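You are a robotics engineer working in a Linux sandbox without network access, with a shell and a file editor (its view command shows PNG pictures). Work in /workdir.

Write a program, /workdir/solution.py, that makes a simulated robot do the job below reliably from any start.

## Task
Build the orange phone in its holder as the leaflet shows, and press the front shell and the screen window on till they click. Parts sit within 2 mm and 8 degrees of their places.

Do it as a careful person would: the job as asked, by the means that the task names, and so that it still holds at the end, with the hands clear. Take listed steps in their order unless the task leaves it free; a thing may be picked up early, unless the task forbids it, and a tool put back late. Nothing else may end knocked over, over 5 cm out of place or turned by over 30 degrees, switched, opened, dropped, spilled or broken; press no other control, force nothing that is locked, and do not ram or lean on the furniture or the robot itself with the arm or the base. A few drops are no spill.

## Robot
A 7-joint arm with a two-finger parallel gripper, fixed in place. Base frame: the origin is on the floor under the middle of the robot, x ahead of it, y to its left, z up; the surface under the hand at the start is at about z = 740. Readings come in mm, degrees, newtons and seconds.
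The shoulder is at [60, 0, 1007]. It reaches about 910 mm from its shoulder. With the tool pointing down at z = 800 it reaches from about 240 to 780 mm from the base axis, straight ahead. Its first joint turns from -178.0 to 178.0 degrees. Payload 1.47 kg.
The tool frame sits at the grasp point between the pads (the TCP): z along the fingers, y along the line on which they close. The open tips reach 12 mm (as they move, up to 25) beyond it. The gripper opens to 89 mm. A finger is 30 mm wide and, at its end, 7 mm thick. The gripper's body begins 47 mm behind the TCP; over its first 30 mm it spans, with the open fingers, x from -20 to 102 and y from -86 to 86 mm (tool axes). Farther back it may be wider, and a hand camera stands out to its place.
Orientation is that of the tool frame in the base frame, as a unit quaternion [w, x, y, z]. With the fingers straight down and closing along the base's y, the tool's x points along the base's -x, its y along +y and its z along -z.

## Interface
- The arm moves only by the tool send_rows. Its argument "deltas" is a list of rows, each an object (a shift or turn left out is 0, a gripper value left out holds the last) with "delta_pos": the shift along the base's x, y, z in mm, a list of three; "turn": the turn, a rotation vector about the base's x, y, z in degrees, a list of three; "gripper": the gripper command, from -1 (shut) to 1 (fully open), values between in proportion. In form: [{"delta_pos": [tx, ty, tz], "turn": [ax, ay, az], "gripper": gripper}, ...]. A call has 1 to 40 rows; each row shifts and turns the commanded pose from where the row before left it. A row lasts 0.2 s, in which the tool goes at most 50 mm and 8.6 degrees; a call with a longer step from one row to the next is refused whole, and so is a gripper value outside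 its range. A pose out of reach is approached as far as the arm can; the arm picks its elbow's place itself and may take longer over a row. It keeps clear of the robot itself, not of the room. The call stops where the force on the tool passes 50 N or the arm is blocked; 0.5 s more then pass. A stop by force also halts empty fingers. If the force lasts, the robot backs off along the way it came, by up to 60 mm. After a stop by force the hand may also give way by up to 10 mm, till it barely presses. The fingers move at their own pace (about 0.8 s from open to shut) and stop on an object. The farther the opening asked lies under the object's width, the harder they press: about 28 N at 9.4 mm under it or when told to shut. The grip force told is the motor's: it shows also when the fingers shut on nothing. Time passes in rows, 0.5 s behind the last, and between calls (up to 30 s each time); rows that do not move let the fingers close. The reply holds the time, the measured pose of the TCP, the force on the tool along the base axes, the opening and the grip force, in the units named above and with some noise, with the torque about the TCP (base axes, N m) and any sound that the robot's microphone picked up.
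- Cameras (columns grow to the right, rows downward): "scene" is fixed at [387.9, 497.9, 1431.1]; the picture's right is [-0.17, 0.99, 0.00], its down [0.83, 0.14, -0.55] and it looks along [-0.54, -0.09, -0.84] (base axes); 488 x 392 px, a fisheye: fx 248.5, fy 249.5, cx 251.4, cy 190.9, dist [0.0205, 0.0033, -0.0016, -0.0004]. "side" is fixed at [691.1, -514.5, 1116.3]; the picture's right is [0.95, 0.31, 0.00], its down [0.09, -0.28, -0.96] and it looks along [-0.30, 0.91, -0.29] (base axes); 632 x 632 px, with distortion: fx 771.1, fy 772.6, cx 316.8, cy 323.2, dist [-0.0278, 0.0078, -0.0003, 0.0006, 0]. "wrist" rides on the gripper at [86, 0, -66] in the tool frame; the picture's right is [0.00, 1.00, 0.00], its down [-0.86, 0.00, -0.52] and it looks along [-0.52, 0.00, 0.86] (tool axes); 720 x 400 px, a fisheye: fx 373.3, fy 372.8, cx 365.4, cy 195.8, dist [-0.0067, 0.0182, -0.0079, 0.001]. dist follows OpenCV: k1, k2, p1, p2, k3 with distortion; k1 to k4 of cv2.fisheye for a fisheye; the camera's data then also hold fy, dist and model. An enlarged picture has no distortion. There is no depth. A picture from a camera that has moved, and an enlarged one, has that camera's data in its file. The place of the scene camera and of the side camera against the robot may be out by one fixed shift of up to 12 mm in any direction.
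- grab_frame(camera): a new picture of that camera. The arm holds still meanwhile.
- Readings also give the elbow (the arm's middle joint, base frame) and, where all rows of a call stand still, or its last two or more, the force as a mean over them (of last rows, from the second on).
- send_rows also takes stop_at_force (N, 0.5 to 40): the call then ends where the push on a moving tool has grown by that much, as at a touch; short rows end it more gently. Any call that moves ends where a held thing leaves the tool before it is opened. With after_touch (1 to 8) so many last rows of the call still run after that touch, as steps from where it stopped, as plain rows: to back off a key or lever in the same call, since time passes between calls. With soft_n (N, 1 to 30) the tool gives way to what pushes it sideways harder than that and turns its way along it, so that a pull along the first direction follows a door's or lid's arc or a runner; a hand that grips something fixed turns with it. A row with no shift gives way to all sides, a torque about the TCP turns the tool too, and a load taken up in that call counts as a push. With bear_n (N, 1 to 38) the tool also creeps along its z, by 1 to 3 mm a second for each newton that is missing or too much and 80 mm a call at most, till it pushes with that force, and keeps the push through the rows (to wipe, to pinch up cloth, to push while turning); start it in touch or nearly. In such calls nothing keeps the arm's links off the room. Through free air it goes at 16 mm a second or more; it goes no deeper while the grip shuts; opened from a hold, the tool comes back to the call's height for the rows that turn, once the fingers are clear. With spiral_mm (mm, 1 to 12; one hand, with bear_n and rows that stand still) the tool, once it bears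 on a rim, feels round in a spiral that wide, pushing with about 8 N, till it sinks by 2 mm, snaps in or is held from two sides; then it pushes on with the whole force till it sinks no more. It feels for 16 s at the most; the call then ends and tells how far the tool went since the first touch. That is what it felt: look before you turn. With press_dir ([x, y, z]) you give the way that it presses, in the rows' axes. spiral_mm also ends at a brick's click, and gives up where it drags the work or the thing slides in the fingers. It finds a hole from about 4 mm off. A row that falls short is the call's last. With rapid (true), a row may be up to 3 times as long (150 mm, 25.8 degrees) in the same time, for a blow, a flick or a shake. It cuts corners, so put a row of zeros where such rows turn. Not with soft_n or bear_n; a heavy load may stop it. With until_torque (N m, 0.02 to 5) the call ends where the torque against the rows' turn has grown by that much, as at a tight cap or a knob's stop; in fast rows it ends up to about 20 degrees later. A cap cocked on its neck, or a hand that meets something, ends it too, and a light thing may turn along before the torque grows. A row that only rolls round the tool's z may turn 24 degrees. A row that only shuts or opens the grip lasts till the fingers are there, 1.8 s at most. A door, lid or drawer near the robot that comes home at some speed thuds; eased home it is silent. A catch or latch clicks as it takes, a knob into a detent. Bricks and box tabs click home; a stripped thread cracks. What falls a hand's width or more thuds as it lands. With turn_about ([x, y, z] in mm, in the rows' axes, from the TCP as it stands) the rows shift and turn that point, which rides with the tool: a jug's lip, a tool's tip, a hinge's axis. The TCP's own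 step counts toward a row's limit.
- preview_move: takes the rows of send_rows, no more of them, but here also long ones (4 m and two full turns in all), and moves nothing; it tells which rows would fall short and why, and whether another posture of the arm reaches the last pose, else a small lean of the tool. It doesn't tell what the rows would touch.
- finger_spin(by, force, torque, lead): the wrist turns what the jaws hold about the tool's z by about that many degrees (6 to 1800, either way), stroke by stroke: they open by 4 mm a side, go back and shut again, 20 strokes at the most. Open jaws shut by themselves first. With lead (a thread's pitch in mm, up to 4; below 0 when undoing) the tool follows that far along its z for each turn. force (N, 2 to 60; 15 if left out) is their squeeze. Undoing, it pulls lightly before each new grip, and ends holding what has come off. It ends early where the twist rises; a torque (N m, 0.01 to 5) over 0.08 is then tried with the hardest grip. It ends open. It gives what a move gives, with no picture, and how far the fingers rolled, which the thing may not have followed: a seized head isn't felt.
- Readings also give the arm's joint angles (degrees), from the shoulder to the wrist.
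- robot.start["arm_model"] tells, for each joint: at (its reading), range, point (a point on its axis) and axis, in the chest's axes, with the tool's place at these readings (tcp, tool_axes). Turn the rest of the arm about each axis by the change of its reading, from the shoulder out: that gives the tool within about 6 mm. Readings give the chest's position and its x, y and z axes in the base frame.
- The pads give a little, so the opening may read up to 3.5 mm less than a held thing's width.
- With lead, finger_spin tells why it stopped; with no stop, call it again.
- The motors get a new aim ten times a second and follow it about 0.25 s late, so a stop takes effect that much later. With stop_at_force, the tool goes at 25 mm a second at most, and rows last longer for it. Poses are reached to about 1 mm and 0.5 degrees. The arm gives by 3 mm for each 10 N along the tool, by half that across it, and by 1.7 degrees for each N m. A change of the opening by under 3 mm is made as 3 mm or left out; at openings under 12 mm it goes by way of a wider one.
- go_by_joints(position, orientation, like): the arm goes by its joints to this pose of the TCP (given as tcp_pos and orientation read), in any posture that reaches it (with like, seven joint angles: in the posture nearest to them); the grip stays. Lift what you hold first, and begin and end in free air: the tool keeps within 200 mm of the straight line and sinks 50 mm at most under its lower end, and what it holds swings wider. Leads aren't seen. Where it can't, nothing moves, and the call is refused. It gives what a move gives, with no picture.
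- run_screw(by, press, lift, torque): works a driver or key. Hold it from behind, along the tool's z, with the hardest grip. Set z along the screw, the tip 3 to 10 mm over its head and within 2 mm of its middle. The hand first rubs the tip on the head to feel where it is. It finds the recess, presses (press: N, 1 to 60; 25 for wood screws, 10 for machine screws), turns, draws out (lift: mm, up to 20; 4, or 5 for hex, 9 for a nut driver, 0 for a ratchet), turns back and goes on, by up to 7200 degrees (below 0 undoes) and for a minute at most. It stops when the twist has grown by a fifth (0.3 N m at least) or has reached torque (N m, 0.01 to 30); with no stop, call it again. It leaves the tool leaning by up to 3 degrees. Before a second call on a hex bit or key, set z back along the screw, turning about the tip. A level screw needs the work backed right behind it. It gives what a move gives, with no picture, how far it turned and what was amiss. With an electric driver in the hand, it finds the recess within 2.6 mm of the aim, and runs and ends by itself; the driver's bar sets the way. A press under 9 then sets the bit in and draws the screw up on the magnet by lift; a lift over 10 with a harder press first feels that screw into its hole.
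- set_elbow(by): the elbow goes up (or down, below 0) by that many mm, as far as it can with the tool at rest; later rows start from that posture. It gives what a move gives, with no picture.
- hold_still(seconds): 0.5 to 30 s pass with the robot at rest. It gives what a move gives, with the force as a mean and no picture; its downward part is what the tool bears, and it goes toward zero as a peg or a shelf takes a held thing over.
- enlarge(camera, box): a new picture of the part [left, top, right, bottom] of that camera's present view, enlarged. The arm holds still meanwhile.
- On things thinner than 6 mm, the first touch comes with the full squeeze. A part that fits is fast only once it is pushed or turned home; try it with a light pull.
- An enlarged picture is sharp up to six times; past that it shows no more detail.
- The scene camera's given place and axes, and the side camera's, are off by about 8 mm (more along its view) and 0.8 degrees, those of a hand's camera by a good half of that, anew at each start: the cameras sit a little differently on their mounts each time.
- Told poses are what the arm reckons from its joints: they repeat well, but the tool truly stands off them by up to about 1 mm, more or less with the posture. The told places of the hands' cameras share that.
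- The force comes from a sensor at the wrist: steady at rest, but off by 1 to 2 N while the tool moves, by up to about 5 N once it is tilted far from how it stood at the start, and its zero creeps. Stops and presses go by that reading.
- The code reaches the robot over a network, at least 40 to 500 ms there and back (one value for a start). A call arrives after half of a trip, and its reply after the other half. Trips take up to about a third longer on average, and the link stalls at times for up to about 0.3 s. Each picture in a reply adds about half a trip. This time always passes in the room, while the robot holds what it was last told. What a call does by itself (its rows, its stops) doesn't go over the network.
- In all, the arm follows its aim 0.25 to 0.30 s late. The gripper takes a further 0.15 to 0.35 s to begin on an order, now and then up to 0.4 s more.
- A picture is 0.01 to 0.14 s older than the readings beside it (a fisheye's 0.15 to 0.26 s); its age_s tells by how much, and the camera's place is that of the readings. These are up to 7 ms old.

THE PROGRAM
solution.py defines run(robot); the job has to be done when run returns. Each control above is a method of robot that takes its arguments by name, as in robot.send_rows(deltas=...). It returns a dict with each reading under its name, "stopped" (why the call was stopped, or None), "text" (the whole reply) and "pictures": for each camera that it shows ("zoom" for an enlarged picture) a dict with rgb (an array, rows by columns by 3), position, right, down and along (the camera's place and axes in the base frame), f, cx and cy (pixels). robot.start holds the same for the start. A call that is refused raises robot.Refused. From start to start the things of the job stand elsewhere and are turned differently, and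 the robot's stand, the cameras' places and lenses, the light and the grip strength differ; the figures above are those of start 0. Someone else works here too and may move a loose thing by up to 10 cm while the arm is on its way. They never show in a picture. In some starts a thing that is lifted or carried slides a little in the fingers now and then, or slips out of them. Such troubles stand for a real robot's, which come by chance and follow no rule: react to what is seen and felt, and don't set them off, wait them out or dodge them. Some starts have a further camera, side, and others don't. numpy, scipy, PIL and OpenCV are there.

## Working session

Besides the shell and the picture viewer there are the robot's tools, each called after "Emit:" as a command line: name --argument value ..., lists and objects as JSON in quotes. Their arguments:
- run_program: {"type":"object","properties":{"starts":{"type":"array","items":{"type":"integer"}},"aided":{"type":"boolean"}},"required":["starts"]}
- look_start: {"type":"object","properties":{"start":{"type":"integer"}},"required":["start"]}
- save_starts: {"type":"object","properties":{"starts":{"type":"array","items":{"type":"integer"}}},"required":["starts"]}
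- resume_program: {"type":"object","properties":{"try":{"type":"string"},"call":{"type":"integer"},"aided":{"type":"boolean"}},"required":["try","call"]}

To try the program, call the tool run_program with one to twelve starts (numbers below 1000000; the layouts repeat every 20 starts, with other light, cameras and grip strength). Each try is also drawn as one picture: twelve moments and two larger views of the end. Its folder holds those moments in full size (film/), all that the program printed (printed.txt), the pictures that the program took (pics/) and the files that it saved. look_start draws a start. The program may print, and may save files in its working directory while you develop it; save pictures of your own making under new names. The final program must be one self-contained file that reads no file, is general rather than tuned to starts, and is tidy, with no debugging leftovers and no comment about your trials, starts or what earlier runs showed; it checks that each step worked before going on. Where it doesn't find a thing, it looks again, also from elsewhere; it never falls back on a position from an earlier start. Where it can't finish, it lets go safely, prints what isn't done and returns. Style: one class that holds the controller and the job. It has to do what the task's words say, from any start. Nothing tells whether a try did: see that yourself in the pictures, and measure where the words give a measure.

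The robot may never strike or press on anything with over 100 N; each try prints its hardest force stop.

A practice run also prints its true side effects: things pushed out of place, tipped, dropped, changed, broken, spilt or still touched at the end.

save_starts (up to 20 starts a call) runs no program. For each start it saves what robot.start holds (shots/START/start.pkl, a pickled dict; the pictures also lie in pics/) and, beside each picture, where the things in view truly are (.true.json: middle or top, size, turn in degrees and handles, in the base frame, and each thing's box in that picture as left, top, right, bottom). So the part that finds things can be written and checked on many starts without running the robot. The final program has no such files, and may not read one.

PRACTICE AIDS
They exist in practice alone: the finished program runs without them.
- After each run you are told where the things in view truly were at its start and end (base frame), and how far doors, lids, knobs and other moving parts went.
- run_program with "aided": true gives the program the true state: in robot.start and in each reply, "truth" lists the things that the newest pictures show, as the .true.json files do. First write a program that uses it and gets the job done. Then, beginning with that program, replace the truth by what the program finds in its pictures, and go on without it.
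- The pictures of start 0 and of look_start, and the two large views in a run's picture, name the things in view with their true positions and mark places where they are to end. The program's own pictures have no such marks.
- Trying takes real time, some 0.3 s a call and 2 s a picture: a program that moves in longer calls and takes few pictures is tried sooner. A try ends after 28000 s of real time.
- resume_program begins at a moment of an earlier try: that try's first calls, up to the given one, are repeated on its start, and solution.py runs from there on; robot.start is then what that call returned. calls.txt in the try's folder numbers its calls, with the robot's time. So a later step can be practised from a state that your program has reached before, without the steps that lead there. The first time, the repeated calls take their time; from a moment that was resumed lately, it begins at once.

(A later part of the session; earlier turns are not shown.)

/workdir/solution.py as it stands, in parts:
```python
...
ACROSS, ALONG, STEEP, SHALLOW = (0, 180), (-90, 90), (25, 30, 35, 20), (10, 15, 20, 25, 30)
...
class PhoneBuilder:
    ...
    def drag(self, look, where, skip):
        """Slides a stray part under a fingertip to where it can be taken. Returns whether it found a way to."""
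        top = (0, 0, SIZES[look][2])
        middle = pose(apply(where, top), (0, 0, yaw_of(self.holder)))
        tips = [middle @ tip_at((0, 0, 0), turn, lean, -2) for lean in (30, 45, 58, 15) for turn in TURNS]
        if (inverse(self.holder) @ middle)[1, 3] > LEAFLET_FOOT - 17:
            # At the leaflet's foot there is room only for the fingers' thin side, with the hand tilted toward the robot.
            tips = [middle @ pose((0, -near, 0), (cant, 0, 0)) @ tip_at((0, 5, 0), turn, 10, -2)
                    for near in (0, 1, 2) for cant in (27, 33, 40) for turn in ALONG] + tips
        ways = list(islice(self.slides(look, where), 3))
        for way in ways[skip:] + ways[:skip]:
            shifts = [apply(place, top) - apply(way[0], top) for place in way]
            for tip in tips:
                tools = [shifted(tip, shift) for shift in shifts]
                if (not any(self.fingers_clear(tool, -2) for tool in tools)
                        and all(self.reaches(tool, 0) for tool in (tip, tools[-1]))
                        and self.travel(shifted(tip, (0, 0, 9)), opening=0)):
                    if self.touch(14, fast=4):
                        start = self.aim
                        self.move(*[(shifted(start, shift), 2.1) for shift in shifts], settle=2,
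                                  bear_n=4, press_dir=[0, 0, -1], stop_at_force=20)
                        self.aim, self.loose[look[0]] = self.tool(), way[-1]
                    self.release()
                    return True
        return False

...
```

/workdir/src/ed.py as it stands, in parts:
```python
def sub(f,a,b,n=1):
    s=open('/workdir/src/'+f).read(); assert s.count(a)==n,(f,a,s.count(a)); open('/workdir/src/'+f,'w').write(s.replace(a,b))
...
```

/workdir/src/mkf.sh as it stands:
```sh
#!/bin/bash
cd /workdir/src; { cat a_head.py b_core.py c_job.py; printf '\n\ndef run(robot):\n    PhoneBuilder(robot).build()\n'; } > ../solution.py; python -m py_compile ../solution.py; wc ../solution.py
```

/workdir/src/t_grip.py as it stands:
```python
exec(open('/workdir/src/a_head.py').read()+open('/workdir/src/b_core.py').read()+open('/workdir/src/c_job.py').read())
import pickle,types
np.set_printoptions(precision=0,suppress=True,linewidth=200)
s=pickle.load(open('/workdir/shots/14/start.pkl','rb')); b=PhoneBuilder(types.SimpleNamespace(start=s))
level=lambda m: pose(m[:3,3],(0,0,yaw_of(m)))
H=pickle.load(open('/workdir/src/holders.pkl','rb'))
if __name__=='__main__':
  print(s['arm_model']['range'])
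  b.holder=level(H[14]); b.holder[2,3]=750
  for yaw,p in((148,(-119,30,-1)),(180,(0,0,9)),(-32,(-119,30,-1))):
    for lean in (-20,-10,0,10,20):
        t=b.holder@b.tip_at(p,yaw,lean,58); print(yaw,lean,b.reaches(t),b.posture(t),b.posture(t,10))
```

```bash
cd /workdir/src; cat t_groove.py; cat ed.py; cat z_dev.py
```

```text
exec(open('/workdir/src/t_grip.py').read().split("if __name__")[0])
import time,glob,sys
np.set_printoptions(precision=1,suppress=True)
def load(run):
    d=glob.glob('/workdir/runs/*%s'%run)[0]
    F=sorted(glob.glob(d+'/state_*'),key=lambda f:int(f.split('_')[-1][:-4]))
    st=pickle.load(open(F[10],'rb')); b.__dict__.update({k:v for k,v in st.items() if k in('holder','hand_eye','elbow_side','homes','loose','fitted')})
    b.overviews=pickle.load(open(d+'/survey_0.pkl','rb'))
got=[]
b.travel=lambda t,opening=None:(got.append(t),True)[1]; b.touch=lambda *a,**k:True; b.move=lambda *a,**k:True; b.release=lambda:None
def t(run,look,p,yaw):
    load(run); w=b.holder@pose((*p,-10),(0,0,yaw)); t=time.time(); b.loose[look[0]]=w; b.map_round(look[0],w); f=any(b.free_grips(look,w,2))
    got.clear(); r=b.drag(look,w,0); t=time.time()-t
    print(run,look,p,'grip',f,'drag',r,'ways',len(list(islice(b.slides(look,w),1))),(inverse(b.holder)@b.loose[look[0]])[:3,3],[(inverse(b.holder)@g)[:3,2] for g in got],'%.0fs'%t,flush=True)
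t('1153',('left diode','top'),(-158,128),-23)
t('1153',('camera','back'),(62,127),10)
t('1153',('camera','back'),(30,131),0)
t('1150',('ringer','top'),(19,124),0)
t('1150',('ringer','top'),(19,127),0)
for run in ('1140','1144','1147','1149','1158','1159'):
    t(run,('earpiece','top'),(150,127),20)
    t(run,('motor','top'),(110,130),80)
t('1140',('ringer','top'),(-200,124),0)
t('1140',('camera','top'),(-220,117),0)
def sub(f,a,b,n=1):
    s=open('/workdir/src/'+f).read(); assert s.count(a)==n,(f,a,s.count(a)); open('/workdir/src/'+f,'w').write(s.replace(a,b))
A,B,C,Z='a_head.py','b_core.py','c_job.py','z_dev.py'


import pickle,os,sys,time,re
np.set_printoptions(precision=2,suppress=True,linewidth=200)
_fit=fit; _n=[0]; _B=[None]; _Q=[0]
def V(a): return '['+' '.join('%.2f'%x for x in a)+']'
def HP(M): R=inverse(_B[0].holder)@M; return V(R[:3,3])+V(turn_of(R))
def fit(view,name,guess,slack,solids=(),span=0.,yaws=(0,)):
    M,f=_fit(view,name,guess,slack,solids,span,yaws)
    if _Q[0]: return M,f
    _n[0]+=1; D=inverse(guess)@M; H=_B[0].holder; R=M if H is None else inverse(H)@M
    print('   fit#%d %s f=%.2f d=%s %s at %s %s'%(_n[0],name if isinstance(name,str) else '/'.join(name),f,V(D[:3,3]),V(turn_of(D)),V(R[:3,3]),V(turn_of(R))))
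    if 'id' not in view:
        view['id']=_n[0]; cv2.imwrite('img%04d.jpg'%_n[0],view['image'].astype(np.uint8)[:,:,::-1],[1,97])
    pickle.dump(dict(view={k:v for k,v in view.items() if k!='image'},name=name,guess=guess,slack=slack,solids=solids,span=span,yaws=yaws,M=M,f=f),open('fit%04d.pkl'%_n[0],'wb'))
    return M,f
_arr=arrivals
def arrivals(before,after,name,known):
    r=_arr(before,after,name,known); b=_B[0]; print('   arrivals#%d'%b.robot.n,[V(apply(inverse(b.holder),p)[:2]) for p in r[:5]])
    pickle.dump([before,after],open('survey_%d.pkl'%b.robot.n,'wb')); return r
_rec=recognise
def recognise(*a):
    r=_rec(*a); print('   recognise %.2f %s %s'%(r[0],r[1][1],HP(r[2]))); return r
NM={'phone cell':'cell','vibrator motor':'motor','rear camera':'camera','torch diode':'left diode','aerial strip':'aerial','mouthpiece capsule':'mouthpiece','main board':'board','phone screen':'screen','call key strip':'call keys','rear housing':'housing'}
class Spy:
    def __init__(s,r): s.r=r; s.Refused=r.Refused; s.start=r.start; s.n=0
    def __getattr__(s,k):
        def f(**kw):
            try: r=getattr(s.r,k)(**kw)
            except s.r.Refused as e: print('   REFUSED',k,e); raise
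            s.n+=1
            if r.get('truth') is not None and _B[0].cur:
                b=_B[0]; T=r['truth']; T=T['things'] if isinstance(T,dict) else T
                T=sorted(T,key=lambda t:np.linalg.norm(np.subtract(t['centre'],b.reply['tcp_pos'])))
                for t in T:
                    if NM.get(t['name'],t['name'])==b.cur.replace('right diode','left diode') and k=='enlarge':
                        print('   TRUE',V(apply(inverse(b.holder),t['centre'])),'yaw %.0f'%((t['yaw']-yaw_of(b.holder)+180)%360-180),'tilt',t.get('tilt'),t['foot_top_z']); break
            if 'tcp_pos' in r and k!='enlarge':
                known={'stopped','text','clock','tcp_pos','orientation','contact_force','torque','opening','grip_force','joint angles','elbow','pictures','chest position','chest axes','truth','stops so far'}
                ex={a:str(b)[:90] for a,b in r.items() if a not in known and not a.startswith(('mean','joints allow','stopped in row'))}
                st=re.sub(r'stopped in row (\d+): the force on the tool changed by as much.*',r'T\1',r['stopped'] or '')[:330]
                print('      %d %s t=%.1f p=%s F=%s o=%s %s %s %s'%(s.n,k[:4],r['clock'],r['tcp_pos'],r['contact_force'],r['opening'],np.round(r['joint angles']).astype(int).tolist() if k!='send_rows' or len(kw['deltas'])>9 and 'stop_at_force' not in kw else '',st,ex or ''))
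            return r
        return f
def toss(b,name):
    g=b.rng; a=apply(inverse(b.holder),(b.tool()@b.held)[:3,3]); t=g.uniform(0,1); t=1 if g.uniform()<.15 else t
    if name=='board' and GAP: t=g.uniform(.62,.9)
    p=a*(1-t)+apply(inverse(b.holder),b.seat(name)[:3,3])*t+(*g.uniform(-1,1,2)*(25 if is_small(name) else 12),0); p[1]=np.clip(p[1],-140,85 if is_small(name) else 45); p[2]=0
    groove=GROOVE and len(b.tosses)%2==1
    if groove: p=np.array([g.uniform(-60,230),g.uniform(123,130),0])
    for i in range(30):
        lean=g.choice([-30,-20,0,25,55]) if is_small(name) else np.degrees(np.arcsin(abs(b.held[0,2])))+g.uniform(-8,8)
        T=attitude(yaw_of(b.holder)+g.uniform(-15,15),lean:=g.uniform(35,55)) if groove else attitude(yaw_of(b.aim)-90+g.uniform(-1,1)*(50 if is_small(name) else 12),lean); T=shifted(T,apply(b.holder,p)-(T@b.held)[:3,3]); T[2,3]+=b.clear_height()-750+max(4,30*np.sin(np.radians(-lean)))
        if b.reaches(T): break
    print('TOSS',name,V(p),lean); del b.loose[name]
    b.move((shifted(b.aim,(0,0,15)),8),*b.route(shifted(b.aim,(0,0,15)),T,12),settle=2); b.move(opening=b.width+8); b.summary.append('groove' if groove else 'toss'); return False
def wrap(b,k):
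    o=getattr(b,k)
    def f(*a,**kw):
        if k=='rub' and b.held is None: print('   RUB',V(a[0]))
        if k in('assemble','pick','inspect','insert','check','recover'): print('%s %s'%(k.upper(),a[0]))
        if k=='release': print('RELEASE',b.cur)
        if k=='rescue': print('RESCUE',a[0],HP(a[1]),a[2]); b.n_res+=1
        if k=='examine': print('EXAMINE',HP(a[1]),a[2])
        if k=='review' and a[0] in COVERED: print('REVIEW')
        if k=='assemble':
            if b.cur!=a[0]: b.n_ins=b.n_pick=b.n_res=0; b.t0=time.time()
            b.cur=a[0]
        if k in('assemble','check','recover'): save(b)
        if k=='candidates': _Q[0]=1
        if k=='pick': b.n_pick+=1
        if k=='insert' and a[0] in b.tosses: b.tosses.remove(a[0]); return toss(b,a[0])
        r=o(*a,**kw)
        if k=='free_grips' and a[2]<1: r=list(islice(r,5))
        _Q[0]=0
        if k=='rub' and b.held is not None: D=inverse(b.seat(b.cur))@b.tool()@b.held; print('   touch Wiggle part-seat %s %s'%(V(D[:3,3]),V(turn_of(D))))
        if k=='touch':
            extra='tip %.2f'%(b.fingertip_height()-b.holder[2,3])
            if b.held is not None:
                D=inverse(b.seat(b.cur))@b.tool()@b.held; extra='part-seat %s %s'%(V(D[:3,3]),V(turn_of(D))); b.n_ins+=1
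            elif b.cur: extra+=' proud %.2f'%(b.fingertip_height()-apply(b.seat(b.cur),FEEL_AT.get(b.cur,(0,0,SIZES[b.cur][2])))[2]-b.felt_bias*(b.cur in FELT_FLAT))
            print('   touch',r,extra)
        elif k=='candidates': print('   cand',a[0],[('%.2f'%s,V((inverse(b.holder)@w)[:2,3]),round(yaw_of(inverse(b.holder)@w))) for s,w in r[:3]])
        elif k=='inspect': print('   inspect',None if r is None else HP(r[0]))
        elif k=='examine': print('   examine',None if r is None else (r[1][1],HP(r[2])))
        elif k=='drag': print('   drag',r,HP(b.loose[a[0][0]])); b.summary+=['drag']*r
        elif k=='free_grips' and a[2]<1: print('   grips',[(round(yaw_of(g)-90),round(np.degrees(np.arccos(-g[2,2]))),round(_),'%.1f'%apply(g,(-15,0,finger_reach(w)))[2]) for g,w,_ in r[:6]])
        elif k=='pick':
            x=''
            if b.held is not None: x='low %.2f lean %.0f dz 0'%(apply(inverse(b.held),[(x,0,finger_reach(b.reply['opening'])) for x in(-15,15)])[:,2].min(),np.degrees(np.arcsin(b.held[0,2]))*1)
            print('   pick',r,x)
        elif k=='assemble':
            ok=a[0] in b.fitted
            print('=> %s %s off %s picks %d touches %d t=%.0f real %.0f'%(a[0],ok,V(b.fitted[a[0]][:2,3]) if ok else '',b.n_pick,b.n_ins,b.reply['clock'],time.time()-b.t0))
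            if ok or not r: b.summary.append('%s%s:%d/%d%s'%('' if r else 'FAIL ',a[0][:7],b.n_pick,b.n_ins,'R%d'%b.n_res if b.n_res else ''))
        elif k=='calibrate': X=inverse(b.mount)@b.hand_eye; print('CAL',r,X[:3,3],turn_of(X),b.holder[:3,3])
        elif k=='take_stock': pickle.dump(b.overviews,open('survey_0.pkl','wb')); print('STOCK',len(b.homes),len(b.overviews))
        elif k in('insert','find_holder','check','press','recover'): print('  ',k,r)
        if k=='swing' and not r: print('   NOSWING',b.reply['joint angles']); b.summary.append('noswing')
        if k=='insert' and not r: b.summary.append('LOST')
        if k=='assemble' and not r and GOON and a[0] not in('housing','board','shell'): b.fitted[a[0]]=np.eye(4); return True
        return r
    setattr(b,k,f)
GOON=True; TOSS=None; GAP=False; GROOVE=False
def save(b):
    d={k:v for k,v in b.__dict__.items() if k!='robot' and not callable(v) and k not in('overviews','reply','lens','before')}
    d['reply']={k:v for k,v in b.reply.items() if k!='pictures'}
    pickle.dump(d,open('state_%d.pkl'%b.robot.n,'wb')); print('   state',b.robot.n)
def run(robot):
    spy=Spy(robot)
    b=_B[0]=PhoneBuilder(spy); b.cur=None; b.summary=[]; b.rng=np.random.default_rng(int(robot.start['pictures']['wrist']['rgb'].sum()))
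    b.tosses=list(TOSS(b.rng)) if TOSS else []
    for k in('assemble','pick','inspect','press','insert','release','check','touch','calibrate','find_holder','candidates','rub','recover','examine','rescue','review','free_grips','take_stock','drag','swing'): wrap(b,k)
    so=sys.stdout; sys.stdout=open('log.txt','w',buffering=1)
    try: b.build()
    except Exception:
        import traceback; traceback.print_exc(file=sys.stdout); b.summary.append('CRASH '+traceback.format_exc()[-300:])
    finally:
        sys.stdout=so; print(' '.join(s for s in b.summary if not s.endswith((':1/1',':1/2'))),'| fitted',len(b.fitted))
def only(b):
    need=set(b.tosses)|{'housing'}|set(EXTRA)
    if need&{'earpiece','screen','number pad','call keys','shell','window'}: need.add('board')
    if 'window' in need: need.add('shell')
    for name in STEPS:
        for i in range(5):
            if name in need and name not in b.fitted and not b.assemble(name): return
EXTRA=[]
def short(): PhoneBuilder.finish=only
SMALL=[n for n in HOUSING_POCKETS if n!='cell']
BIG=['cell','board','screen','number pad','call keys','earpiece','shell','window','housing']
```

```bash
cd /workdir/src; cat b_core.py
```

```text
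class PhoneBuilder:
    """Finds the holder and the parts with the wrist camera, and fits the parts by sight and by feel."""

    def __init__(self, robot):
        self.robot = robot
        self.reply = robot.start
        self.aim = self.tool()
        self.lens = robot.start['pictures']['wrist']
        self.mount = inverse(self.aim) @ self.told_camera(self.lens)
        self.hand_eye = self.mount
        self.balance = np.ones(3, np.float32)
        self.opening = self.reply['opening']
        self.elbow_side = 1
        self.clicked = False
        self.shaken = False
        self.felt_bias = 0
        self.holder = None
        self.fitted = {}
        self.homes = {}
        self.loose = {}
        self.overviews = []
        self.before = []
        self.chart = None
        self.held = None
        self.width = 0

    # Moving

    def tool(self):
        w, x, y, z = self.reply['orientation']
        return pose(self.reply['tcp_pos'], Rotation.from_quat([x, y, z, w]).as_rotvec(degrees=True))

    def force(self):
        return np.array(self.reply['contact_force'], float)

    def rows(self, start, goal, step):
        shift, turn = goal[:3, 3] - start[:3, 3], turn_of(goal @ inverse(start))
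        count = int(max(1, np.ceil(np.linalg.norm(shift) / step), np.ceil(np.linalg.norm(turn) / 8)))
        return [{'delta_pos': (shift / count).tolist(), 'turn': (turn / count).tolist()}] * count

    def move(self, *legs, opening=None, settle=0, **options):
        """Goes through legs of (pose, mm a row). Returns whether it got to the end unstopped."""
        rows, goal = [], self.aim
        for target, step in legs:
            rows, goal = rows + self.rows(goal, target, step), target
        rows += [{}] * settle
        if opening is not None:
            self.opening = opening
            rows = [{**row, 'gripper': float(np.clip(opening / 44.5 - 1, -1, 1))} for row in rows or [{}]]
        for first in range(0, len(rows), 40):
            self.reply = self.robot.send_rows(deltas=rows[first:first + 40], **options)
            for sound in re.findall('snap|click|pop', self.reply.get('heard', '')):
                self.clicked = sound != 'pop'
            if self.reply['stopped']:
                self.aim = self.tool()
                return False
        # The arm lands off its aim, partly by chance and partly for good; the aim takes over the lasting part.
        miss, load = inverse(goal) @ self.tool(), np.linalg.norm(self.force())
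        astray = np.linalg.norm(miss[:3, 3]) > 4 + load
        share = 1 if astray else .4 if legs and load < 2.5 else 0
        self.aim = goal @ pose(share * miss[:3, 3], share * turn_of(miss))
        return not astray

    def kinematics(self, joints):
        """The tool's pose at these joint angles, the joints' axes and places, and the Jacobian."""
        model, chest = self.robot.start['arm_model'], self.robot.start['chest position']
        link, axes, points = pose(chest), [], []
        for axis, point, turn in zip(np.array(model['axis']), np.array(model['point']), joints - model['at']):
            axes.append(link[:3, :3] @ axis)
            points.append(apply(link, point))
            link = link @ pose(point, axis * turn)
            link[:3, 3] -= link[:3, :3] @ point
        tool = link @ np.r_[np.c_[np.transpose(model['tool_axes']), model['tcp']], [[0, 0, 0, 1]]]
        return tool, np.array(axes), points, np.r_[np.cross(axes, tool[:3, 3] - points).T / 300, np.transpose(axes)]

    def posture(self, goal, swivel=40):
        """Joint angles for a pose, or None. The elbow is swung to one side, away from the arm's singular postures."""
        swivel, bearing = swivel * self.elbow_side, bearing_of(goal)
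        joints = (np.array([bearing, 45, 0, 120, 0, 40, bearing - yaw_of(goal)])
                  + np.sign(swivel) * np.array([55, 0, -60, 0, 70, 0, -55]))
        limits = np.array(self.robot.start['arm_model']['range'])
        for _ in range(40):
            tool, axes, points, jacobian = self.kinematics(joints)
            miss = np.r_[(goal[:3, 3] - tool[:3, 3]) / 300, np.radians(turn_of(goal @ inverse(tool))),
                         -.3 * (np.sin(np.radians(swivel)) + axes[3, 2])]
            if np.linalg.norm(miss) < 2e-3:
                joints[6] = (joints[6] + 180) % 360 - 180
                free = (joints > limits[:, 0] + JOINT_MARGINS).all() and (joints < limits[:, 1] - JOINT_MARGINS).all()
                at_mast = points[2][0] < -50 and points[2][1] > 0
                return joints if free and not at_mast and np.linalg.norm(jacobian, -2) > .12 else None
            slope = np.r_[jacobian, [np.r_[.3 * np.cross(axes[:3], axes[3])[:, 2], np.zeros(4)]]]
            step = np.degrees(np.linalg.solve(slope.T @ slope + 1e-3 * np.eye(7), slope.T @ miss))
            joints = joints + step / max(1, abs(step).max() / 15)
        return None

    def clear(self, tool, opening=89):
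        """Whether the hand is clear of what stands round the work."""
        tips = [(x, side * (opening / 2 + 7), finger_reach(opening)) for x in (-15, 15) for side in (-1, 1)]
        hand = HAND if opening else [(x, np.clip(y, -55, 55), z) for x, y, z in HAND]
        for points, margin in ((hand, 13), (tips, min(4, opening))):
            x, y, height = (apply(inverse(self.holder) @ tool, points) + (0, 0, HOLDER_TOP - TABLE)).T
            if ((y > LEAFLET_FOOT - margin + LEAFLET_SLOPE * height) | (x < MATS_END) & (height < CLUTTER_HEIGHT)).any():
                return False
        return True

    def reaches(self, tool, opening=89):
        return self.clear(tool, opening) and self.posture(tool) is not None

    def swing(self, goal):
        """Goes to a pose in free air by the joints, into the planned posture."""
        x, y, z, w = Rotation.from_matrix(goal[:3, :3]).as_quat()
        for swivel in (40, 25, 10, -25):
            joints = self.posture(goal, swivel)
            if joints is None:
                continue
            sweep = (self.kinematics(between)[0] for between in np.linspace(self.reply['joint angles'], joints, 14)[1:])
            if self.holder is not None and not all(map(self.clear, sweep)):
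                continue
            try:
                self.reply = self.robot.go_by_joints(position=goal[:3, 3].tolist(), orientation=[w, x, y, z],
                                                     like=joints.tolist())
            except self.robot.Refused:
                continue
            self.aim = self.tool() if self.reply['stopped'] else goal
            return not self.reply['stopped']
        return False

    def unwind(self):
        """Rises and sets the elbow right, if it has wandered. Returns whether it had."""
        planned = self.posture(self.aim)
        wandered = 0 if planned is None else abs(planned - self.reply['joint angles']).max()
        if wandered > 22:
            self.move((raised(self.aim, TABLE + 90 + wandered), 35))
            if not self.swing(self.aim):
                self.swing(lookout(bearing_of(self.holder)))
        return wandered > 22

    def route(self, start, goal, step):
        """Legs from one pose to another, with the hand turning the way that its last joint allows."""
        ends = [self.posture(start), self.posture(goal)]
        roll = 0 if any(joints is None for joints in ends) else ends[0][6] - ends[1][6]
        if abs(roll) < 140:
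            return [(start, step), (goal, step)]
        halfway = pose((start[:3, 3] + goal[:3, 3]) / 2, (0, 0, roll / 2)) @ shifted(start, -start[:3, 3])
        return [(start, step), (halfway, step), (goal, step)]

    def travel(self, goal, opening=None):
        """Takes the hand over the work to a pose. Returns whether it got there."""
        def go():
            return self.move(*self.route(raised(self.aim, TABLE + 62), raised(goal, TABLE + 62), 40), (goal, 12),
                             opening=opening, settle=7)

        if self.aim[2, 3] < TABLE + 55:
            self.move((raised(self.aim, TABLE + 62), 12))
        self.unwind()
        if not go():
            self.move((raised(self.aim, TABLE + 200), 25))
            return self.swing(raised(goal, TABLE + 200)) and go()
        singular = np.linalg.norm(self.kinematics(np.array(self.reply['joint angles']))[3], -2) < .08
        return go() if singular and goal[2, 3] < TABLE + 90 and self.unwind() else True

    def carry(self, goal):
        """Takes a part gently to a pose in free air, by a way over the work if the arm can't go straight."""
        return self.move(*self.route(self.aim, goal, 12), settle=5) or self.holds() and self.travel(goal)

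    def land(self, goal):
        """Comes down slowly to a pose, again while the arm lands off it. Too low does less harm than too high."""
        for attempt in range(9):
            if not self.move((shifted(goal, (0, 0, 2)), 3), (goal, .5), settle=1):
                return False
            miss = self.tool()[:3, 3] - goal[:3, 3]
            if -.22 - .1 * attempt < miss[2] < .22 + .02 * attempt and np.linalg.norm(miss[:2]) < .66 + .12 * attempt:
                break
        return True

    def touch(self, depth, fast=0):
        """Feels straight down by up to `depth`, the first `fast` mm quickly. Returns whether it met something."""
        start = self.aim
        if self.move((shifted(start, (0, 0, -fast)), 1.2), (shifted(start, (0, 0, -depth)), .5), stop_at_force=3):
            return False
        self.aim = shifted(start, (0, 0, self.tool()[2, 3] - start[2, 3]))
        return True

    def fingertip_height(self):
        reach = finger_reach(self.reply['opening'] if self.reply['opening'] > 1 else -2)
        return apply(self.tool(), [(x, 0, reach) for x in (-15, 15)])[:, 2].min()

    # Seeing

    @staticmethod
    def told_camera(picture):
        axes = Rotation.from_matrix(np.c_[picture['right'], picture['down'], picture['along']])
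        return pose(picture['position'], axes.as_rotvec(degrees=True))

    def view_of(self, picture, field=200):
        tool = self.told_camera(picture) @ inverse(self.mount)
        return dict(image=picture['rgb'].astype(np.float32), tool=tool, camera=tool @ self.hand_eye,
                    centre=np.array([picture['cx'], picture['cy']]), field=field, balance=self.balance,
                    fingers=[(tool, finger_blocks(self.reply['opening']))],
                    focal=np.array([picture['f'], picture.get('fy', picture['f'])]),
                    fisheye=picture['dist'] if picture.get('model') == 'fisheye' else None)

    def photo(self, points, margin=10):
        """An enlarged picture from the wrist that holds these points with a margin in mm."""
        lens = {**self.view_of(self.lens), 'camera': self.tool() @ self.hand_eye}
        limit = np.array(lens['image'].shape[1::-1])
        pixels = project(lens, points).reshape(-1, 2).clip(0, limit)
        pad = margin * lens['focal'][0] / np.linalg.norm(np.mean(points, 0) - lens['camera'][:3, 3])
        half = np.clip(np.ptp(pixels, axis=0).max() / 2 + pad, 62, limit.min() / 2)
        middle = np.clip((pixels.min(0) + pixels.max(0)) / 2, half, limit - half)
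        reply = self.robot.enlarge(camera='wrist', box=np.r_[middle - half, middle + half].tolist())
        return self.view_of(reply['pictures']['zoom'])

    def corners(self, name, where):
        width, length, height = SIZES[name]
        return apply(where, [(x * width / 2, y * length / 2, z) for x in (-1, 1) for y in (-1, 1) for z in (0, height)])

    def viewpoint(self, point, yaw, lean, away):
        """The tool pose at which the camera looks straight at a point."""
        tool = attitude(yaw, lean)
        camera = tool @ self.hand_eye
        return shifted(tool, np.asarray(point) - camera[:3, 2] * away - camera[:3, 3])

    def find_holder(self):
        """Looks from the start pose, then from lookouts round the robot, until it sees the holder."""
        view = self.view_of(self.lens, 450)
        start = bearing_of(self.aim)
        self.move((raised(self.aim, 1100), 40), opening=89)
        for bearing in sorted((-45, -15, 15, 45, 75), key=lambda b: abs(b - start)) + [None]:
            likeness, guess = spot(view, 'holder', range(-180, 0, 5), HOLDER_TOP)[0]
            where, found = fit_holder(view, guess, 5)
            if likeness > .6 and found > .75:
                # The keypad end faces the robot.
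                backward = where[:2, 1] @ where[:2, 3] < 0
                self.holder = pose((*where[:2, 3], HOLDER_TOP), (0, 0, yaw_of(where) + 180 * backward))
                return True
            if bearing is not None:
                self.swing(lookout(bearing))
                self.move(settle=5)
                view = self.view_of(self.robot.grab_frame(camera='wrist')['pictures']['wrist'], 450)
        return False

    def calibrate(self):
        """Measures how the camera sits on the hand, from views of the holder and two touches on it."""
        # The elbow swings toward the robot's front, which keeps it off the mast behind.
        self.elbow_side = -1 if bearing_of(self.holder) > 0 else 1
        self.move((raised(self.aim, 1100), 40))
        self.swing(lookout(bearing_of(self.holder)))
        sights, touches = [], []

        def sight(span):
            view = self.photo(self.corners('holder', self.holder), 5)
            where, found = fit_holder(view, self.holder, span)
            if found > .75:
                sights.append((view['tool'], inverse(view['camera']) @ where))
                self.solve_hand_eye(sights, touches)
            return found > .75

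        for yaw, lean in ((0, 25), (60, 25), (0, 45), (-60, 20), (0, 5)):
            holder = self.holder
            tool = self.viewpoint(holder[:3, 3], yaw_of(holder) + yaw, lean, 190)
            if self.posture(tool) is not None and self.travel(tool):
                sight(12 if sights else 24)
        for lean in (0, 25):
            tool = self.holder @ tip_at((0, -30, 0), 0, lean, -2)
            self.travel(shifted(tool, (0, 0, 4)), opening=0)
            if self.touch(9) and sight(3):
                touches.append(sights[-1][1])
                self.solve_hand_eye(sights, touches)
        return len(sights) >= 5 and len(touches) == 2

    def solve_hand_eye(self, sights, touches):
        marks = self.corners('holder', np.eye(4))[::2]
        tips = [(x, 0, finger_reach(-2)) for x in (-15, 15)]

        def poses(x):
            return self.mount @ pose(x[:3], x[3:6]), self.holder @ pose(x[6:9], (0, 0, x[9]))

        def misses(x):
            hand_eye, holder = poses(x)
            return np.concatenate(
                [(apply(tool @ hand_eye @ seen, marks) - apply(holder, marks)).ravel() for tool, seen in sights]
                + [[20 * apply(inverse(hand_eye @ seen), tips)[:, 2].min() for seen in touches], x[:3] / 20, x[3:6] / 4])

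        self.hand_eye, self.holder = poses(least_squares(misses, np.zeros(10)).x)

    def look_down(self, point, away):
        """Takes the camera above a point, or as nearly above it as the arm can. Returns whether it got there."""
        tools = (self.viewpoint(point, yaw_of(self.holder) + yaw, lean, away) for yaw, lean in (
            (0, 31), (0, 22), (0, 12), (180, 31), (-90, 31), (90, 31), (0, 0), (180, 15), (-90, 15), (90, 15)))
        return any(self.travel(tool, opening=89) for tool in tools if self.reaches(tool))

    def wide_photo(self):
        camera = self.tool() @ self.hand_eye
        view = self.photo(apply(camera, [(0, 0, 100)]), 100)
        return {**view, 'image': view['image'].astype(np.uint8), 'fitted': set(self.fitted)}

    def survey(self, places):
        """Takes overview pictures above these places in the holder's frame."""
        views = [self.wide_photo() for x, y in places if self.look_down(apply(self.holder, (x, y, 0)), 290)]
        for view in views:
            colours = view['image'][::4, ::4].reshape(-1, 3)
            mat = colours[is_mat(colours)]
            if len(mat) > 1000:
                view['balance'] = self.balance = (MAT / np.median(mat, axis=0)).astype(np.float32)
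        return views
```

```bash
cd /workdir/src; sed -n 1,330p a_head.py
```

```text
"""Builds the orange phone in its holder, part by part as the leaflet shows.

Lengths are in mm and angles in degrees. Poses are 4 x 4 matrices. Every part has its origin in the
middle of its underside, with y toward the earpiece end of the phone and z up.
"""
import re
from functools import lru_cache
from itertools import islice, product

import cv2
import numpy as np
from scipy.ndimage import gaussian_filter1d, median_filter
from scipy.optimize import least_squares, linprog
from scipy.spatial.transform import Rotation

SHOULDER = (60, 0, 1007)
TABLE = 740.0
MAT_TOP, HOLDER_TOP, POST_TOP = TABLE + 6, TABLE + 10, TABLE + 13

MAT, WOOD, ORANGE, GREEN = (70, 110, 150), (110, 80, 55), (200, 105, 55), (60, 110, 70)
BLACK, KEY, GREY, SILVER, GOLD = (50, 50, 50), (85, 85, 85), (140, 140, 135), (205, 200, 190), (215, 175, 80)

# Cues: how the colour changes from just outside an outline to just inside it.
LIGHTER, DARKER = (.33, .33, .33), (-.33, -.33, -.33)
WARMER, COOLER, REDDER = (.5, 0, -.5), (-.5, 0, .5), (1, 0, 0)
LESS_BLUE, MORE_GREEN, GREENER, PALER, ANY = (0, 0, -1), (0, 1, 0), (-.6, .5, -.6), (.4, 0, .6), (0, 0, 0)


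def face(x, y, width, length, height, colour, cue, foot=None, corner=.6, wheel=False):
    """A patch of a part as seen from above; a length of 0 makes it a disc, and a wheel is a disc on its rim.

    Its outline shows at `height`, and at `foot` on the side that faces the camera. Without a cue
    the outline is not measured.
    """
    return dict(x=x, y=y, width=width, length=length, height=height, colour=colour, cue=cue,
                foot=height if foot is None else foot, corner=corner, wheel=wheel)


HOUSING_POCKETS = {
    'cell': (0, -14, 38, 56), 'motor': (16, 27, 8, 16), 'ringer': (-12, 28, 20, 0),
    'earphone connector': (-19, 47.5, 8, 13), 'camera': (2, 47, 10, 10),
    'left diode': (-11, 60, 9, 9), 'right diode': (11, 60, 9, 9),
    'mouthpiece': (11, -60.3, 8, 0), 'charging connector': (-7, -60.3, 13, 8), 'aerial': (0, -49, 44, 8)}
BOARD_POCKETS = {'earpiece': (0, 58.5, 15, 7), 'screen': (0, 24, 44, 56),
                 'number pad': (0, -43.5, 44, 37), 'call keys': (0, -14.5, 44, 16)}
HOLDER_STOPS = ([(x, y, 7.92, 19.9) for x in (-33.3, 33.3) for y in (-48, 48)]
                + [(0, y, 29.9, 7.92) for y in (-72.3, 72.3)])
CONTACTS = [face(x, y, 6.05, 0, 1.1, SILVER, LIGHTER) for x in (-14, 0, 14) for y in (-56.5, -47.85, -39.2, -30.55, -14.5)]
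DIODE = [face(0, 0, 9, 9, 4.1, SILVER, ANY, corner=.9), face(0, 0, 6.5, 0, 4.6, GOLD, LESS_BLUE, 4.2)]

FACES = {
    'holder': [face(0, 0, 82, 160, 0, SILVER, None)]
    + [face(*stop, 3.3, BLACK, DARKER, 0, 1) for stop in HOLDER_STOPS],
    'housing': [face(0, 0, 58, 136, 6, ORANGE, WARMER, 0, 6), face(0, 0, 54.4, 132.4, 4, GREY, COOLER, 6, 10)]
    + [face(x, y, w + .7, l and l + .7, 4, ORANGE, LESS_BLUE, corner=.8) for x, y, w, l in HOUSING_POCKETS.values()]
    + [face(x, y, 8, 9, 8.4, ORANGE, None) for x in (-22.5, 22.5) for y in (-62, 62)],
    'cell': [face(0, 0, 37.7, 55.7, 6, SILVER, REDDER, 0, .9), face(0, 19.7, 38, 16.6, 6, (55, 90, 165), None),
             face(0, 18.5, 27, 5.5, 6, (150, 165, 200), None), face(0, -17, 24, 8, 6, GREY, None)]
    + [face(0, y, 27, 3.6, 6, GREY, None) for y in (3.7, -2.4)]
    + [face(x, 26.3, 3, 3, 6, GOLD, WARMER, corner=.4) for x in (-12, -7, -2)],
    'motor': [face(0, 0, 8, 16, 5.5, (50, 95, 165), (-1, 0, .3), 0, .9), face(0, 0, 5, 7, 5.9, SILVER, REDDER, corner=.4)],
    'ringer': [face(0, 0, 20, 0, 3.6, BLACK, LESS_BLUE, 0), face(0, 0, 15.1, 0, 5.8, SILVER, LIGHTER)],
    'earphone connector': [face(0, 0, 8, 13, 5.5, (75, 145, 85), (0, .5, -.5), 0, .9),
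                           face(0, 0, 2, 9, 5.9, GOLD, REDDER, corner=.4)],
    'camera': [face(0, 0, 10, 10, 5.5, BLACK, LESS_BLUE, 0, .9), face(0, 0, 7, 7, 5.9, GOLD, REDDER, corner=.4)],
    'left diode': DIODE,
    'right diode': DIODE,
    'mouthpiece': [face(0, 0, 8, 0, 5.7, (175, 60, 55), WARMER, 0), face(0, 0, 4.5, 0, 5.9, GOLD, MORE_GREEN)],
    'charging connector': [face(0, 0, 12.7, 7.7, 5.5, SILVER, REDDER, 0, .9)]
    + [face(x, 0, 1.35, 3.1, 5.9, BLACK, DARKER, corner=.3) for x in (-3.15, 3.15)],
    'aerial': [face(0, 0, 44, 8, 5.5, (205, 160, 60), WARMER, 0, .9)]
    + [face(0, y, 36.2, 1.3, 5.9, ORANGE, (.3, -1, 0), corner=.3) for y in (-2, 2)],
    'board': [face(0, 0, 50, 127, 3, GREEN, GREENER, 0, 3)]
    + [face(x, y, w + .7, l + .7, 3, GREEN, ANY, corner=1.5) for x, y, w, l in BOARD_POCKETS.values()]
    + CONTACTS + [face(x, 60, 3.25, 0, 3, BLACK, ANY) for x in (-21.5, 21.5)],
    'contacts': [face(0, 0, 50, 127, 3, GREEN, None)] + CONTACTS,
    'earpiece': [face(0, 0, 15, 7, 3.6, GREY, REDDER, 0, .9), face(0, 0, 11, 3.6, 3.8, BLACK, DARKER, corner=.4)],
    'screen': [face(0, 0, 43.25, 55.3, 4, SILVER, REDDER), face(0, 0, 40.75, 51.6, 4, BLACK, DARKER)],
    'number pad': [face(0, 0, 44, 37, 2.1, GREY, REDDER, 0, 1.5), face(0, 0, 41.45, 34.4, 7.4, KEY, DARKER, 2.4, 2.5)]
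    + [face(x, y, 2.5, 4, 7.4, SILVER, None) for x in (-14, 0, 14) for y in (-13, -4.3, 4.3, 13)]
    + [face(x, 0, .7, 34.6, 7.4, BLACK, DARKER, corner=.35) for x in (-7.05, 7.05)]
    + [face(0, y, 41.6, .7, 7.4, BLACK, DARKER, corner=.35) for y in (-8.8, 0, 8.8)],
    'call keys': [face(0, 0, 44, 16, 2.1, GREY, REDDER, 0, 1.5), face(0, 0, 41.45, 13.4, 7.4, KEY, DARKER, 2.4, 2.5),
                  face(-2.1, 0, 4.3, 0, 7.4, SILVER, LIGHTER), face(-2.1, 0, 2.6, 0, 7.4, KEY, DARKER),
                  face(2.3, 0, 3.4, 4.2, 7.4, GREY, None), face(-14, 0, 9, 2.6, 7.4, (85, 140, 95), None),
                  face(14, 0, 9, 2.6, 7.4, (160, 90, 85), None)]
    + [face(x, 0, .7, 11, 7.4, BLACK, DARKER, corner=.35) for x in (-7.05, 7.05)],
    'shell': [face(0, 0, 57.8, 135.8, 9.9, BLACK, LESS_BLUE, 0, 7), face(0, 24, 53, 59.4, 11.05, ORANGE, WARMER, 9.9, 3),
              face(0, 24, 48, 56.8, 9.9, BLACK, COOLER, 11.05, 1.5)]
    + [face(0, y, w, l, 9.9, MAT, None) for y, w, l in ((-43.5, 42.8, 35.85), (-14.5, 42.8, 14.9), (24, 39.85, 49.85))]
    + [face(0, y, 12, .7, 9.9, SILVER, LIGHTER, corner=.3) for y in (58, 59.6, 61.2)],
    'window': [face(0, 0, 46.8, 55.9, 1, (115, 128, 145), PALER, 0)],
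}


def size_of(faces):
    height = 6 if faces is DIODE else round(max(f['height'] for f in faces))
    return faces[0]['width'], faces[0]['length'] or faces[0]['width'], height


def tumbled(name):
    """The looks of a stray part on any ground: top up and, if it is small, on its back, a side or an end.

    A plain face has its longer side along x.
    """
    body, *marks = FACES[name]
    looks = {(name, 'top'): [body if body['cue'] is PALER else {**body, 'cue': ANY}, *marks]}
    long, short = sorted(size_of(FACES[name])[:2], reverse=True)
    thick = max(f['height'] for f in FACES[name]) - .2
    if short < 30:
        sides = {'back': (long, short * bool(body['length']), thick), 'side': (long, thick, short)}
        if short < long < 20:
            sides['end'] = short, thick, long
        looks.update({(name, side): [face(0, 0, *size, body['colour'], ANY, 0, .9)] for side, size in sides.items()})
    return looks


LOOKS = {name: tumbled(name) for name in FACES}
LOOKS['ringer']['ringer', 'side'] = [face(0, 0, 20, 5.8, 20, BLACK, None), face(0, .8, 20, 4.2, 10, BLACK, ANY, wheel=True),
                                     face(0, -2, 12.5, 1.4, 16, SILVER, REDDER, corner=.5)]
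FACES.update({look: faces for looks in LOOKS.values() for look, faces in looks.items()})
SIZES = {name: size_of(faces) for name, faces in FACES.items()}

# Solid blocks (x, y, width, length, bottom, top) of the things that aren't simply a box.
BLOCKS = {
    'holder': [(0, 0, 82, 160, -10, 0)] + [(*stop, 0, 3.3) for stop in HOLDER_STOPS],
    'housing': [(0, 0, 58, 136, 0, 4)]
    + [block for s in (-1, 1) for block in (
        (28.1 * s, 0, 1.8, 136, 0, 6), (0, 67.1 * s, 58, 1.8, 0, 6), (22.5 * s, 62, 8, 9, 0, 8.4),
        (22.5 * s, -62, 8, 9, 0, 8.4), (21.5 * s, 60, 2.4, 2.4, 0, 13), (26 * s, -60, 1.6, 6, 0, 12))],
    'number pad': [(0, 0, 44, 37, 0, 2.4), (0, 0, 41.45, 34.4, 0, 7.4)],
    'call keys': [(0, 0, 44, 16, 0, 2.4), (0, 0, 41.45, 13.4, 0, 7.4)],
    'shell': [(0, y, 58, length, 0, 9.9) for y, length in ((-64.7, 6.6), (-23.8, 3.6), (-4, 6.1), (58.45, 19.1))]
    + [block for s in (-1, 1) for block in ((25.2 * s, 0, 7.6, 136, 0, 9.9), (20.7 * s, 24, 1.6, 50, 0, 9.9),
                                            (25.25 * s, 24, 2.5, 59.4, 0, 11.05), (0, 24 + 29.05 * s, 53, 1.3, 0, 11.05))],
}

# The leaflet's steps: what each part goes on, where it sits there, and the height of the edge it has to pass.
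STEPS = {
    'housing': ('holder', (0, 0, 0), 3.3),
    **{name: ('housing', (*HOUSING_POCKETS[name][:2], 2), 4) for name in HOUSING_POCKETS},
    'board': ('housing', (0, 0, 8.4), 13),
    **{name: ('board', (*BOARD_POCKETS[name][:2], 1.1), 3) for name in BOARD_POCKETS},
    'shell': ('housing', (0, 0, 6), 13),
    'window': ('shell', (0, 24, 9.9), 13.05),
}

# How to hold a part: the hand's yaws against it and its leans in order of choice, the height of the fingertips on
# the part, and the top and width of what they pinch. A leaning hand holds by the fingers' lower corners, which
# keeps the fingers off the neighbours.
ACROSS, ALONG, STEEP, SHALLOW = (0, 180), (-90, 90), (25, 30, 35, 20), (10, 15, 20, 25, 30)
GRIPS = {
    'housing': (ACROSS, SHALLOW, 1.5, 6, 58),
    'cell': (ACROSS, (15, 20, 25, 30, 35), 3.4, 6, 38),
    'motor': (ACROSS, STEEP, 3.4, 5.7, 8),
    'ringer': ((-38,), (*STEEP, 39), 1.4, 3.6, 20),
    'earphone connector': (ACROSS, (30, 35, 25), 3.3, 5.7, 8),
    'camera': (ACROSS, STEEP, 2.4, 5.7, 10),
    'left diode': (ALONG, (30, 25, 35), 1.9, 4.2, 9),
    'right diode': (ALONG, (30, 25, 35), 1.9, 4.2, 9),
    'mouthpiece': (ALONG, STEEP, 2.4, 5.7, 8),
    'charging connector': (ALONG, STEEP, 3.3, 5.7, 8),
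    'aerial': (ACROSS, STEEP, 3.3, 5.7, 44),
    'board': (ACROSS, SHALLOW, -1.5, 3, 50),
    'earpiece': (ACROSS, STEEP, 1.4, 3.7, 15),
    'screen': (ACROSS, SHALLOW, 1.5, 4, 44),
    'number pad': (ACROSS, (15, 20, 25, 10), 3.6, 7.4, 41.6),
    'call keys': (ACROSS, (20, 25, 15), 3.6, 7.4, 41.6),
    'shell': (ACROSS, SHALLOW, 3, 9.9, 58),
    'window': (ACROSS, (0,), -2, 1, 46.8),
}

# These go in inner edge first, as the outer finger has to stay above the housing's rim.
TIPPED = {'left diode': 6.5, 'right diode': 6.5, 'mouthpiece': -6.5}

# Beside these, the fingertips have to be above the housing's rim before they open.
WIDE = ('cell', 'aerial')

# A part that is to be rolled onto its next face is taken at this lean.
ROLL_LEAN = 58

# How far the fingertips have to get below the top of a stray part for a sure grip.
FIRM_BITE = 2.3
CHART_GRAIN = .7

# How far the parts that carry others can shift and turn in their seats.
PLAY = {'housing': (.45, .4), 'board': (1.1, .8), 'shell': (.6, .4)}

# In the housing, the board's contacts are the only marks on it that can't be taken for other edges.
MARKS = {'board': 'contacts'}

# Where a fingertip feels whether a part is down, if not in the middle of its top.
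FEEL_AT = {'housing': (0, 0, 2), 'board': (0, 4, 1.1), 'number pad': (0, 0, 7.4), 'call keys': (0, 0, 7.4),
           'shell': (0, 9.3, 11.05)}
CLICKING = ('shell', 'window')
UNPROPPED = ('housing', 'shell')
COVERED = {'board': 'housing', 'shell': 'board'}
FELT_FLAT = ('screen', 'number pad', 'call keys', *CLICKING)
TURNS = (0, 180, 30, -30, 60, 90, -60, -90, 120, -120, 150, -150)
ATTEMPTS = 6

# How far each joint is to stay from the ends of its range. The first and the fourth keep the arm off its own base.
JOINT_MARGINS = np.array([19, 5, 5, 12, 5, 5, 8])

# Places in the holder's frame from above which the mats on its two sides are in view.
LOOKOUTS = [(-165, -110), (-165, 20), (165, 20), (165, -110)]
SPARE_LOOKOUTS = [(240, -40), (90, -40), (-90, -40), (-240, -40)]

# The leaflet stands behind the holder and leans back, and other people's things stand beyond the left mat.
# These corners of the hand have to stay clear of them.
LEAFLET_FOOT, LEAFLET_SLOPE, MATS_END, MATS_FRONT, CLUTTER_HEIGHT = 135, .36, -290, -150, 55
HAND = [(x, s * y, z) for x, y, z in ((102, 30, -47), (102, 30, -77), (20, 86, -47), (-58, 35, -84), (-55, 55, -230))
        for s in (-1, 1)]


def pose(shift=(0, 0, 0), turn=(0, 0, 0)):
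    matrix = np.eye(4)
    matrix[:3, :3] = Rotation.from_rotvec(turn, degrees=True).as_matrix()
    matrix[:3, 3] = shift
    return matrix


def shifted(matrix, shift):
    return pose(shift) @ matrix


def raised(matrix, height):
    return shifted(matrix, (0, 0, max(0, height - matrix[2, 3])))


def apply(matrix, points):
    return np.asarray(points, float) @ matrix[:3, :3].T + matrix[:3, 3]


def inverse(matrix):
    return np.linalg.inv(matrix)


def turn_of(matrix):
    return Rotation.from_matrix(matrix[:3, :3]).as_rotvec(degrees=True)


def yaw_of(matrix):
    return np.degrees(np.arctan2(matrix[1, 0], matrix[0, 0]))


def bearing_of(matrix):
    return np.degrees(np.arctan2(matrix[1, 3], matrix[0, 3] - SHOULDER[0]))


def distance(one, other):
    """How far apart two poses are, seen from above."""
    return np.linalg.norm(one[:2, 3] - other[:2, 3])


def attitude(yaw, lean):
    """Fingers down and leaning toward the camera's side, which at a yaw of 0 is +y."""
    down = np.eye(4)
    down[:3, :3] = [[0, 1, 0], [1, 0, 0], [0, 0, -1]]
    return pose(turn=(0, 0, yaw)) @ pose(turn=(lean, 0, 0)) @ down


def lookout(bearing):
    """A tool pose high above the table, with the camera looking down."""
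    return pose(SHOULDER, (0, 0, bearing - 90)) @ pose((0, 420, 95)) @ attitude(0, 30)


def tip_at(point, yaw, lean, opening):
    """The tool pose that puts the lowest place midway between the fingertips on a point."""
    tool = attitude(yaw, lean)
    return shifted(tool, np.asarray(point) - apply(tool, (-15 * np.sign(lean), 0, finger_reach(opening))))


def finger_reach(opening):
    """How far the fingertips stand beyond the TCP; they swing on links of 55 mm."""
    return np.sqrt(55 ** 2 - ((opening - 18) / 2) ** 2) - 29.95


def is_small(name):
    return min(SIZES[name][:2]) < 30


def is_round(name):
    return not FACES[name][0]['length']


def any_turn(name):
    return [0] if is_round(name) else range(-180, 180, 10 if max(SIZES[name]) < 25 else 6)


def blocks_of(name):
    width, length, height = SIZES[name]
    return BLOCKS.get(name, [(0, 0, width, length, 0, height)])


def underside(name, where):
    """Points spread over the underside of a part."""
    across, along = np.array(SIZES[name][:2]) / 2 - (1 if is_small(name) else 2.5)
    return apply(where, [(x, y, 0) for x in np.linspace(-across, across, int(across) + 3)
                         for y in np.linspace(-along, along, int(along) + 3) if not is_round(name) or np.hypot(x, y) <= across])


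def finger_blocks(opening):
    tip = finger_reach(opening)
    return [block for s in (-1, 1) for block in ((0, s * (opening / 2 + 3.5), 30, 7, tip - 22, tip),
                                                 (0, s * (opening / 2 + 14), 34, 28, -47, tip - 22))]


@lru_cache
def finger_points(opening):
    """Points on the ends of the fingers and on the sides that a leaning hand turns down."""
    tip, points = finger_reach(opening), []
    for half, end, layers in ((15, tip, (0, 2.3, 4.7, 7)), (11, tip - 11, (9.3, 11.7, 14))):
        section = [(-half, z) for z in np.arange(-47, end, 2)] + [(x, end) for x in range(-half, half + 1, 2)]
        points += [(x, side * (opening / 2 + y), z) for side in (-1, 1) for y in layers for x, z in section]
    return np.array(points)


def outline_of(name):
    """Samples along a part's outlines. Columns: x, y, normal (2), far height, near height, cue (3), inner."""
    spacing = np.clip(max(SIZES[name]) / 20, .7, 2.5)
    rows = []
    for f in FACES[name]:
        if f['cue'] is None:
            continue
        if f['length']:
            samples = []
            for nx, ny in ((0, 1), (1, 0), (0, -1), (-1, 0)):
                half = (f['width'] if ny else f['length']) / 2 - f['corner']
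                for t in np.linspace(-half, half, int(2 * half / spacing) + 2):
```

```bash
cd /workdir/src; cat > /tmp/e.py <<'E'
from ed import *
sub(C,"for cant in (27, 33, 40) for turn in ALONG]","for cant in (27, 33) for turn in ALONG]")
E
PYTHONPATH=. python /tmp/e.py; ./mkf.sh; timeout 560 python t_groove.py; diff final_042.py ../solution.py; python -m pyflakes ../solution.py 2>&1 | head
```

```text
 1660 11769 90031 ../solution.py
1153 ('left diode', 'top') (-158, 128) grip False drag False ways 1 [-158.  128.  -10.] [] 5s
1153 ('camera', 'back') (62, 127) grip False drag True ways 1 [ 66.  111.  -10.9] [array([ 0.2,  0.4, -0.9])] 4s
1153 ('camera', 'back') (30, 131) grip False drag True ways 1 [ 30.  107.  -10.9] [array([ 0.2,  0.5, -0.8])] 4s
1150 ('ringer', 'top') (19, 124) grip False drag True ways 1 [ 19. 112. -10.] [array([ 0.2,  0.4, -0.9])] 3s
1150 ('ringer', 'top') (19, 127) grip False drag True ways 1 [ 19. 111. -10.] [array([ 0.2,  0.4, -0.9])] 4s
1140 ('earpiece', 'top') (150, 127) grip False drag True ways 1 [ 74.  115.   -9.9] [array([ 0.2,  0.4, -0.9])] 6s
1140 ('motor', 'top') (110, 130) grip False drag True ways 1 [ 86.  114.   -9.9] [array([ 0.2,  0.5, -0.8])] 5s
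1144 ('earpiece', 'top') (150, 127) grip False drag True ways 1 [ 78.  115.  -10.2] [array([ 0.2,  0.4, -0.9])] 4s
1144 ('motor', 'top') (110, 130) grip False drag True ways 1 [ 70.  110.  -10.2] [array([ 0.2,  0.5, -0.8])] 5s
1147 ('earpiece', 'top') (150, 127) grip False drag True ways 1 [ 58.  115.  -10.4] [array([-0.2,  0.5, -0.8])] 6s
1147 ('motor', 'top') (110, 130) grip False drag True ways 1 [ 70.  110.  -10.4] [array([ 0.2,  0.5, -0.8])] 5s
1149 ('earpiece', 'top') (150, 127) grip False drag True ways 1 [114.  115.  -10.9] [array([ 0.2,  0.4, -0.9])] 6s
1149 ('motor', 'top') (110, 130) grip False drag True ways 1 [106.  114.  -10.9] [array([ 0.2,  0.5, -0.8])] 6s
1158 ('earpiece', 'top') (150, 127) grip False drag True ways 1 [ 42.  115.  -10.2] [array([-0.2,  0.4, -0.9])] 4s
1158 ('motor', 'top') (110, 130) grip False drag True ways 1 [ 46.  110.  -10.2] [array([-0.2,  0.5, -0.8])] 5s
1159 ('earpiece', 'top') (150, 127) grip False drag True ways 1 [ 62.  115.  -10.7] [array([ 0.2,  0.4, -0.9])] 5s
1159 ('motor', 'top') (110, 130) grip False drag True ways 1 [ 74.  110.  -10.7] [array([ 0.2,  0.5, -0.8])] 5s
1140 ('ringer', 'top') (-200, 124) grip False drag False ways 1 [-200.  124.  -10.] [] 7s
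1140 ('camera', 'top') (-220, 117) grip True drag True ways 1 [-212.   117.    -9.9] [array([-0. ,  0.7, -0.7])] 4s
312,317c312,315
<     points = []
<     for _, middle, width, thickness, root, end in finger_blocks(opening):
<         section = ([(-width / 2, z) for z in np.arange(root, end, 2)]
<                    + [(x, end) for x in np.arange(-width / 2, width / 2 + 1, 2)])
<         layers = middle + np.linspace(-thickness / 2, thickness / 2, int(thickness / 1.7))
<         points += [(x, y, z) for y in layers for x, z in section]
---
>     tip, points = finger_reach(opening), []
>     for half, end, layers in ((15, tip, (0, 2.3, 4.7, 7)), (11, tip - 11, (9.3, 11.7, 14))):
>         section = [(-half, z) for z in np.arange(-47, end, 2)] + [(x, end) for x in range(-half, half + 1, 2)]
>         points += [(x, side * (opening / 2 + y), z) for side in (-1, 1) for y in layers for x, z in section]
773c771,772
<         for points, margin in ((HAND, 13), (tips, 4)):
---
>         hand = HAND if opening else [(x, np.clip(y, -55, 55), z) for x, y, z in HAND]
>         for points, margin in ((hand, 13), (tips, min(4, opening))):
1483c1482,1487
<         tips = [tip_at(apply(where, top), yaw_of(self.holder) + turn, lean, -2) for lean in (30, 45, 58, 15) for turn in TURNS]
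---
>         middle = pose(apply(where, top), (0, 0, yaw_of(self.holder)))
>         tips = [middle @ tip_at((0, 0, 0), turn, lean, -2) for lean in (30, 45, 58, 15) for turn in TURNS]
>         if (inverse(self.holder) @ middle)[1, 3] > LEAFLET_FOOT - 17:
>             # At the leaflet's foot there is room only for the fingers' thin side, with the hand tilted toward the robot.
>             tips = [middle @ pose((0, -near, 0), (cant, 0, 0)) @ tip_at((0, 5, 0), turn, 10, -2)
>                     for near in (0, 1, 2) for cant in (27, 33) for turn in ALONG] + tips
python3.13: No module named pyflakes
```

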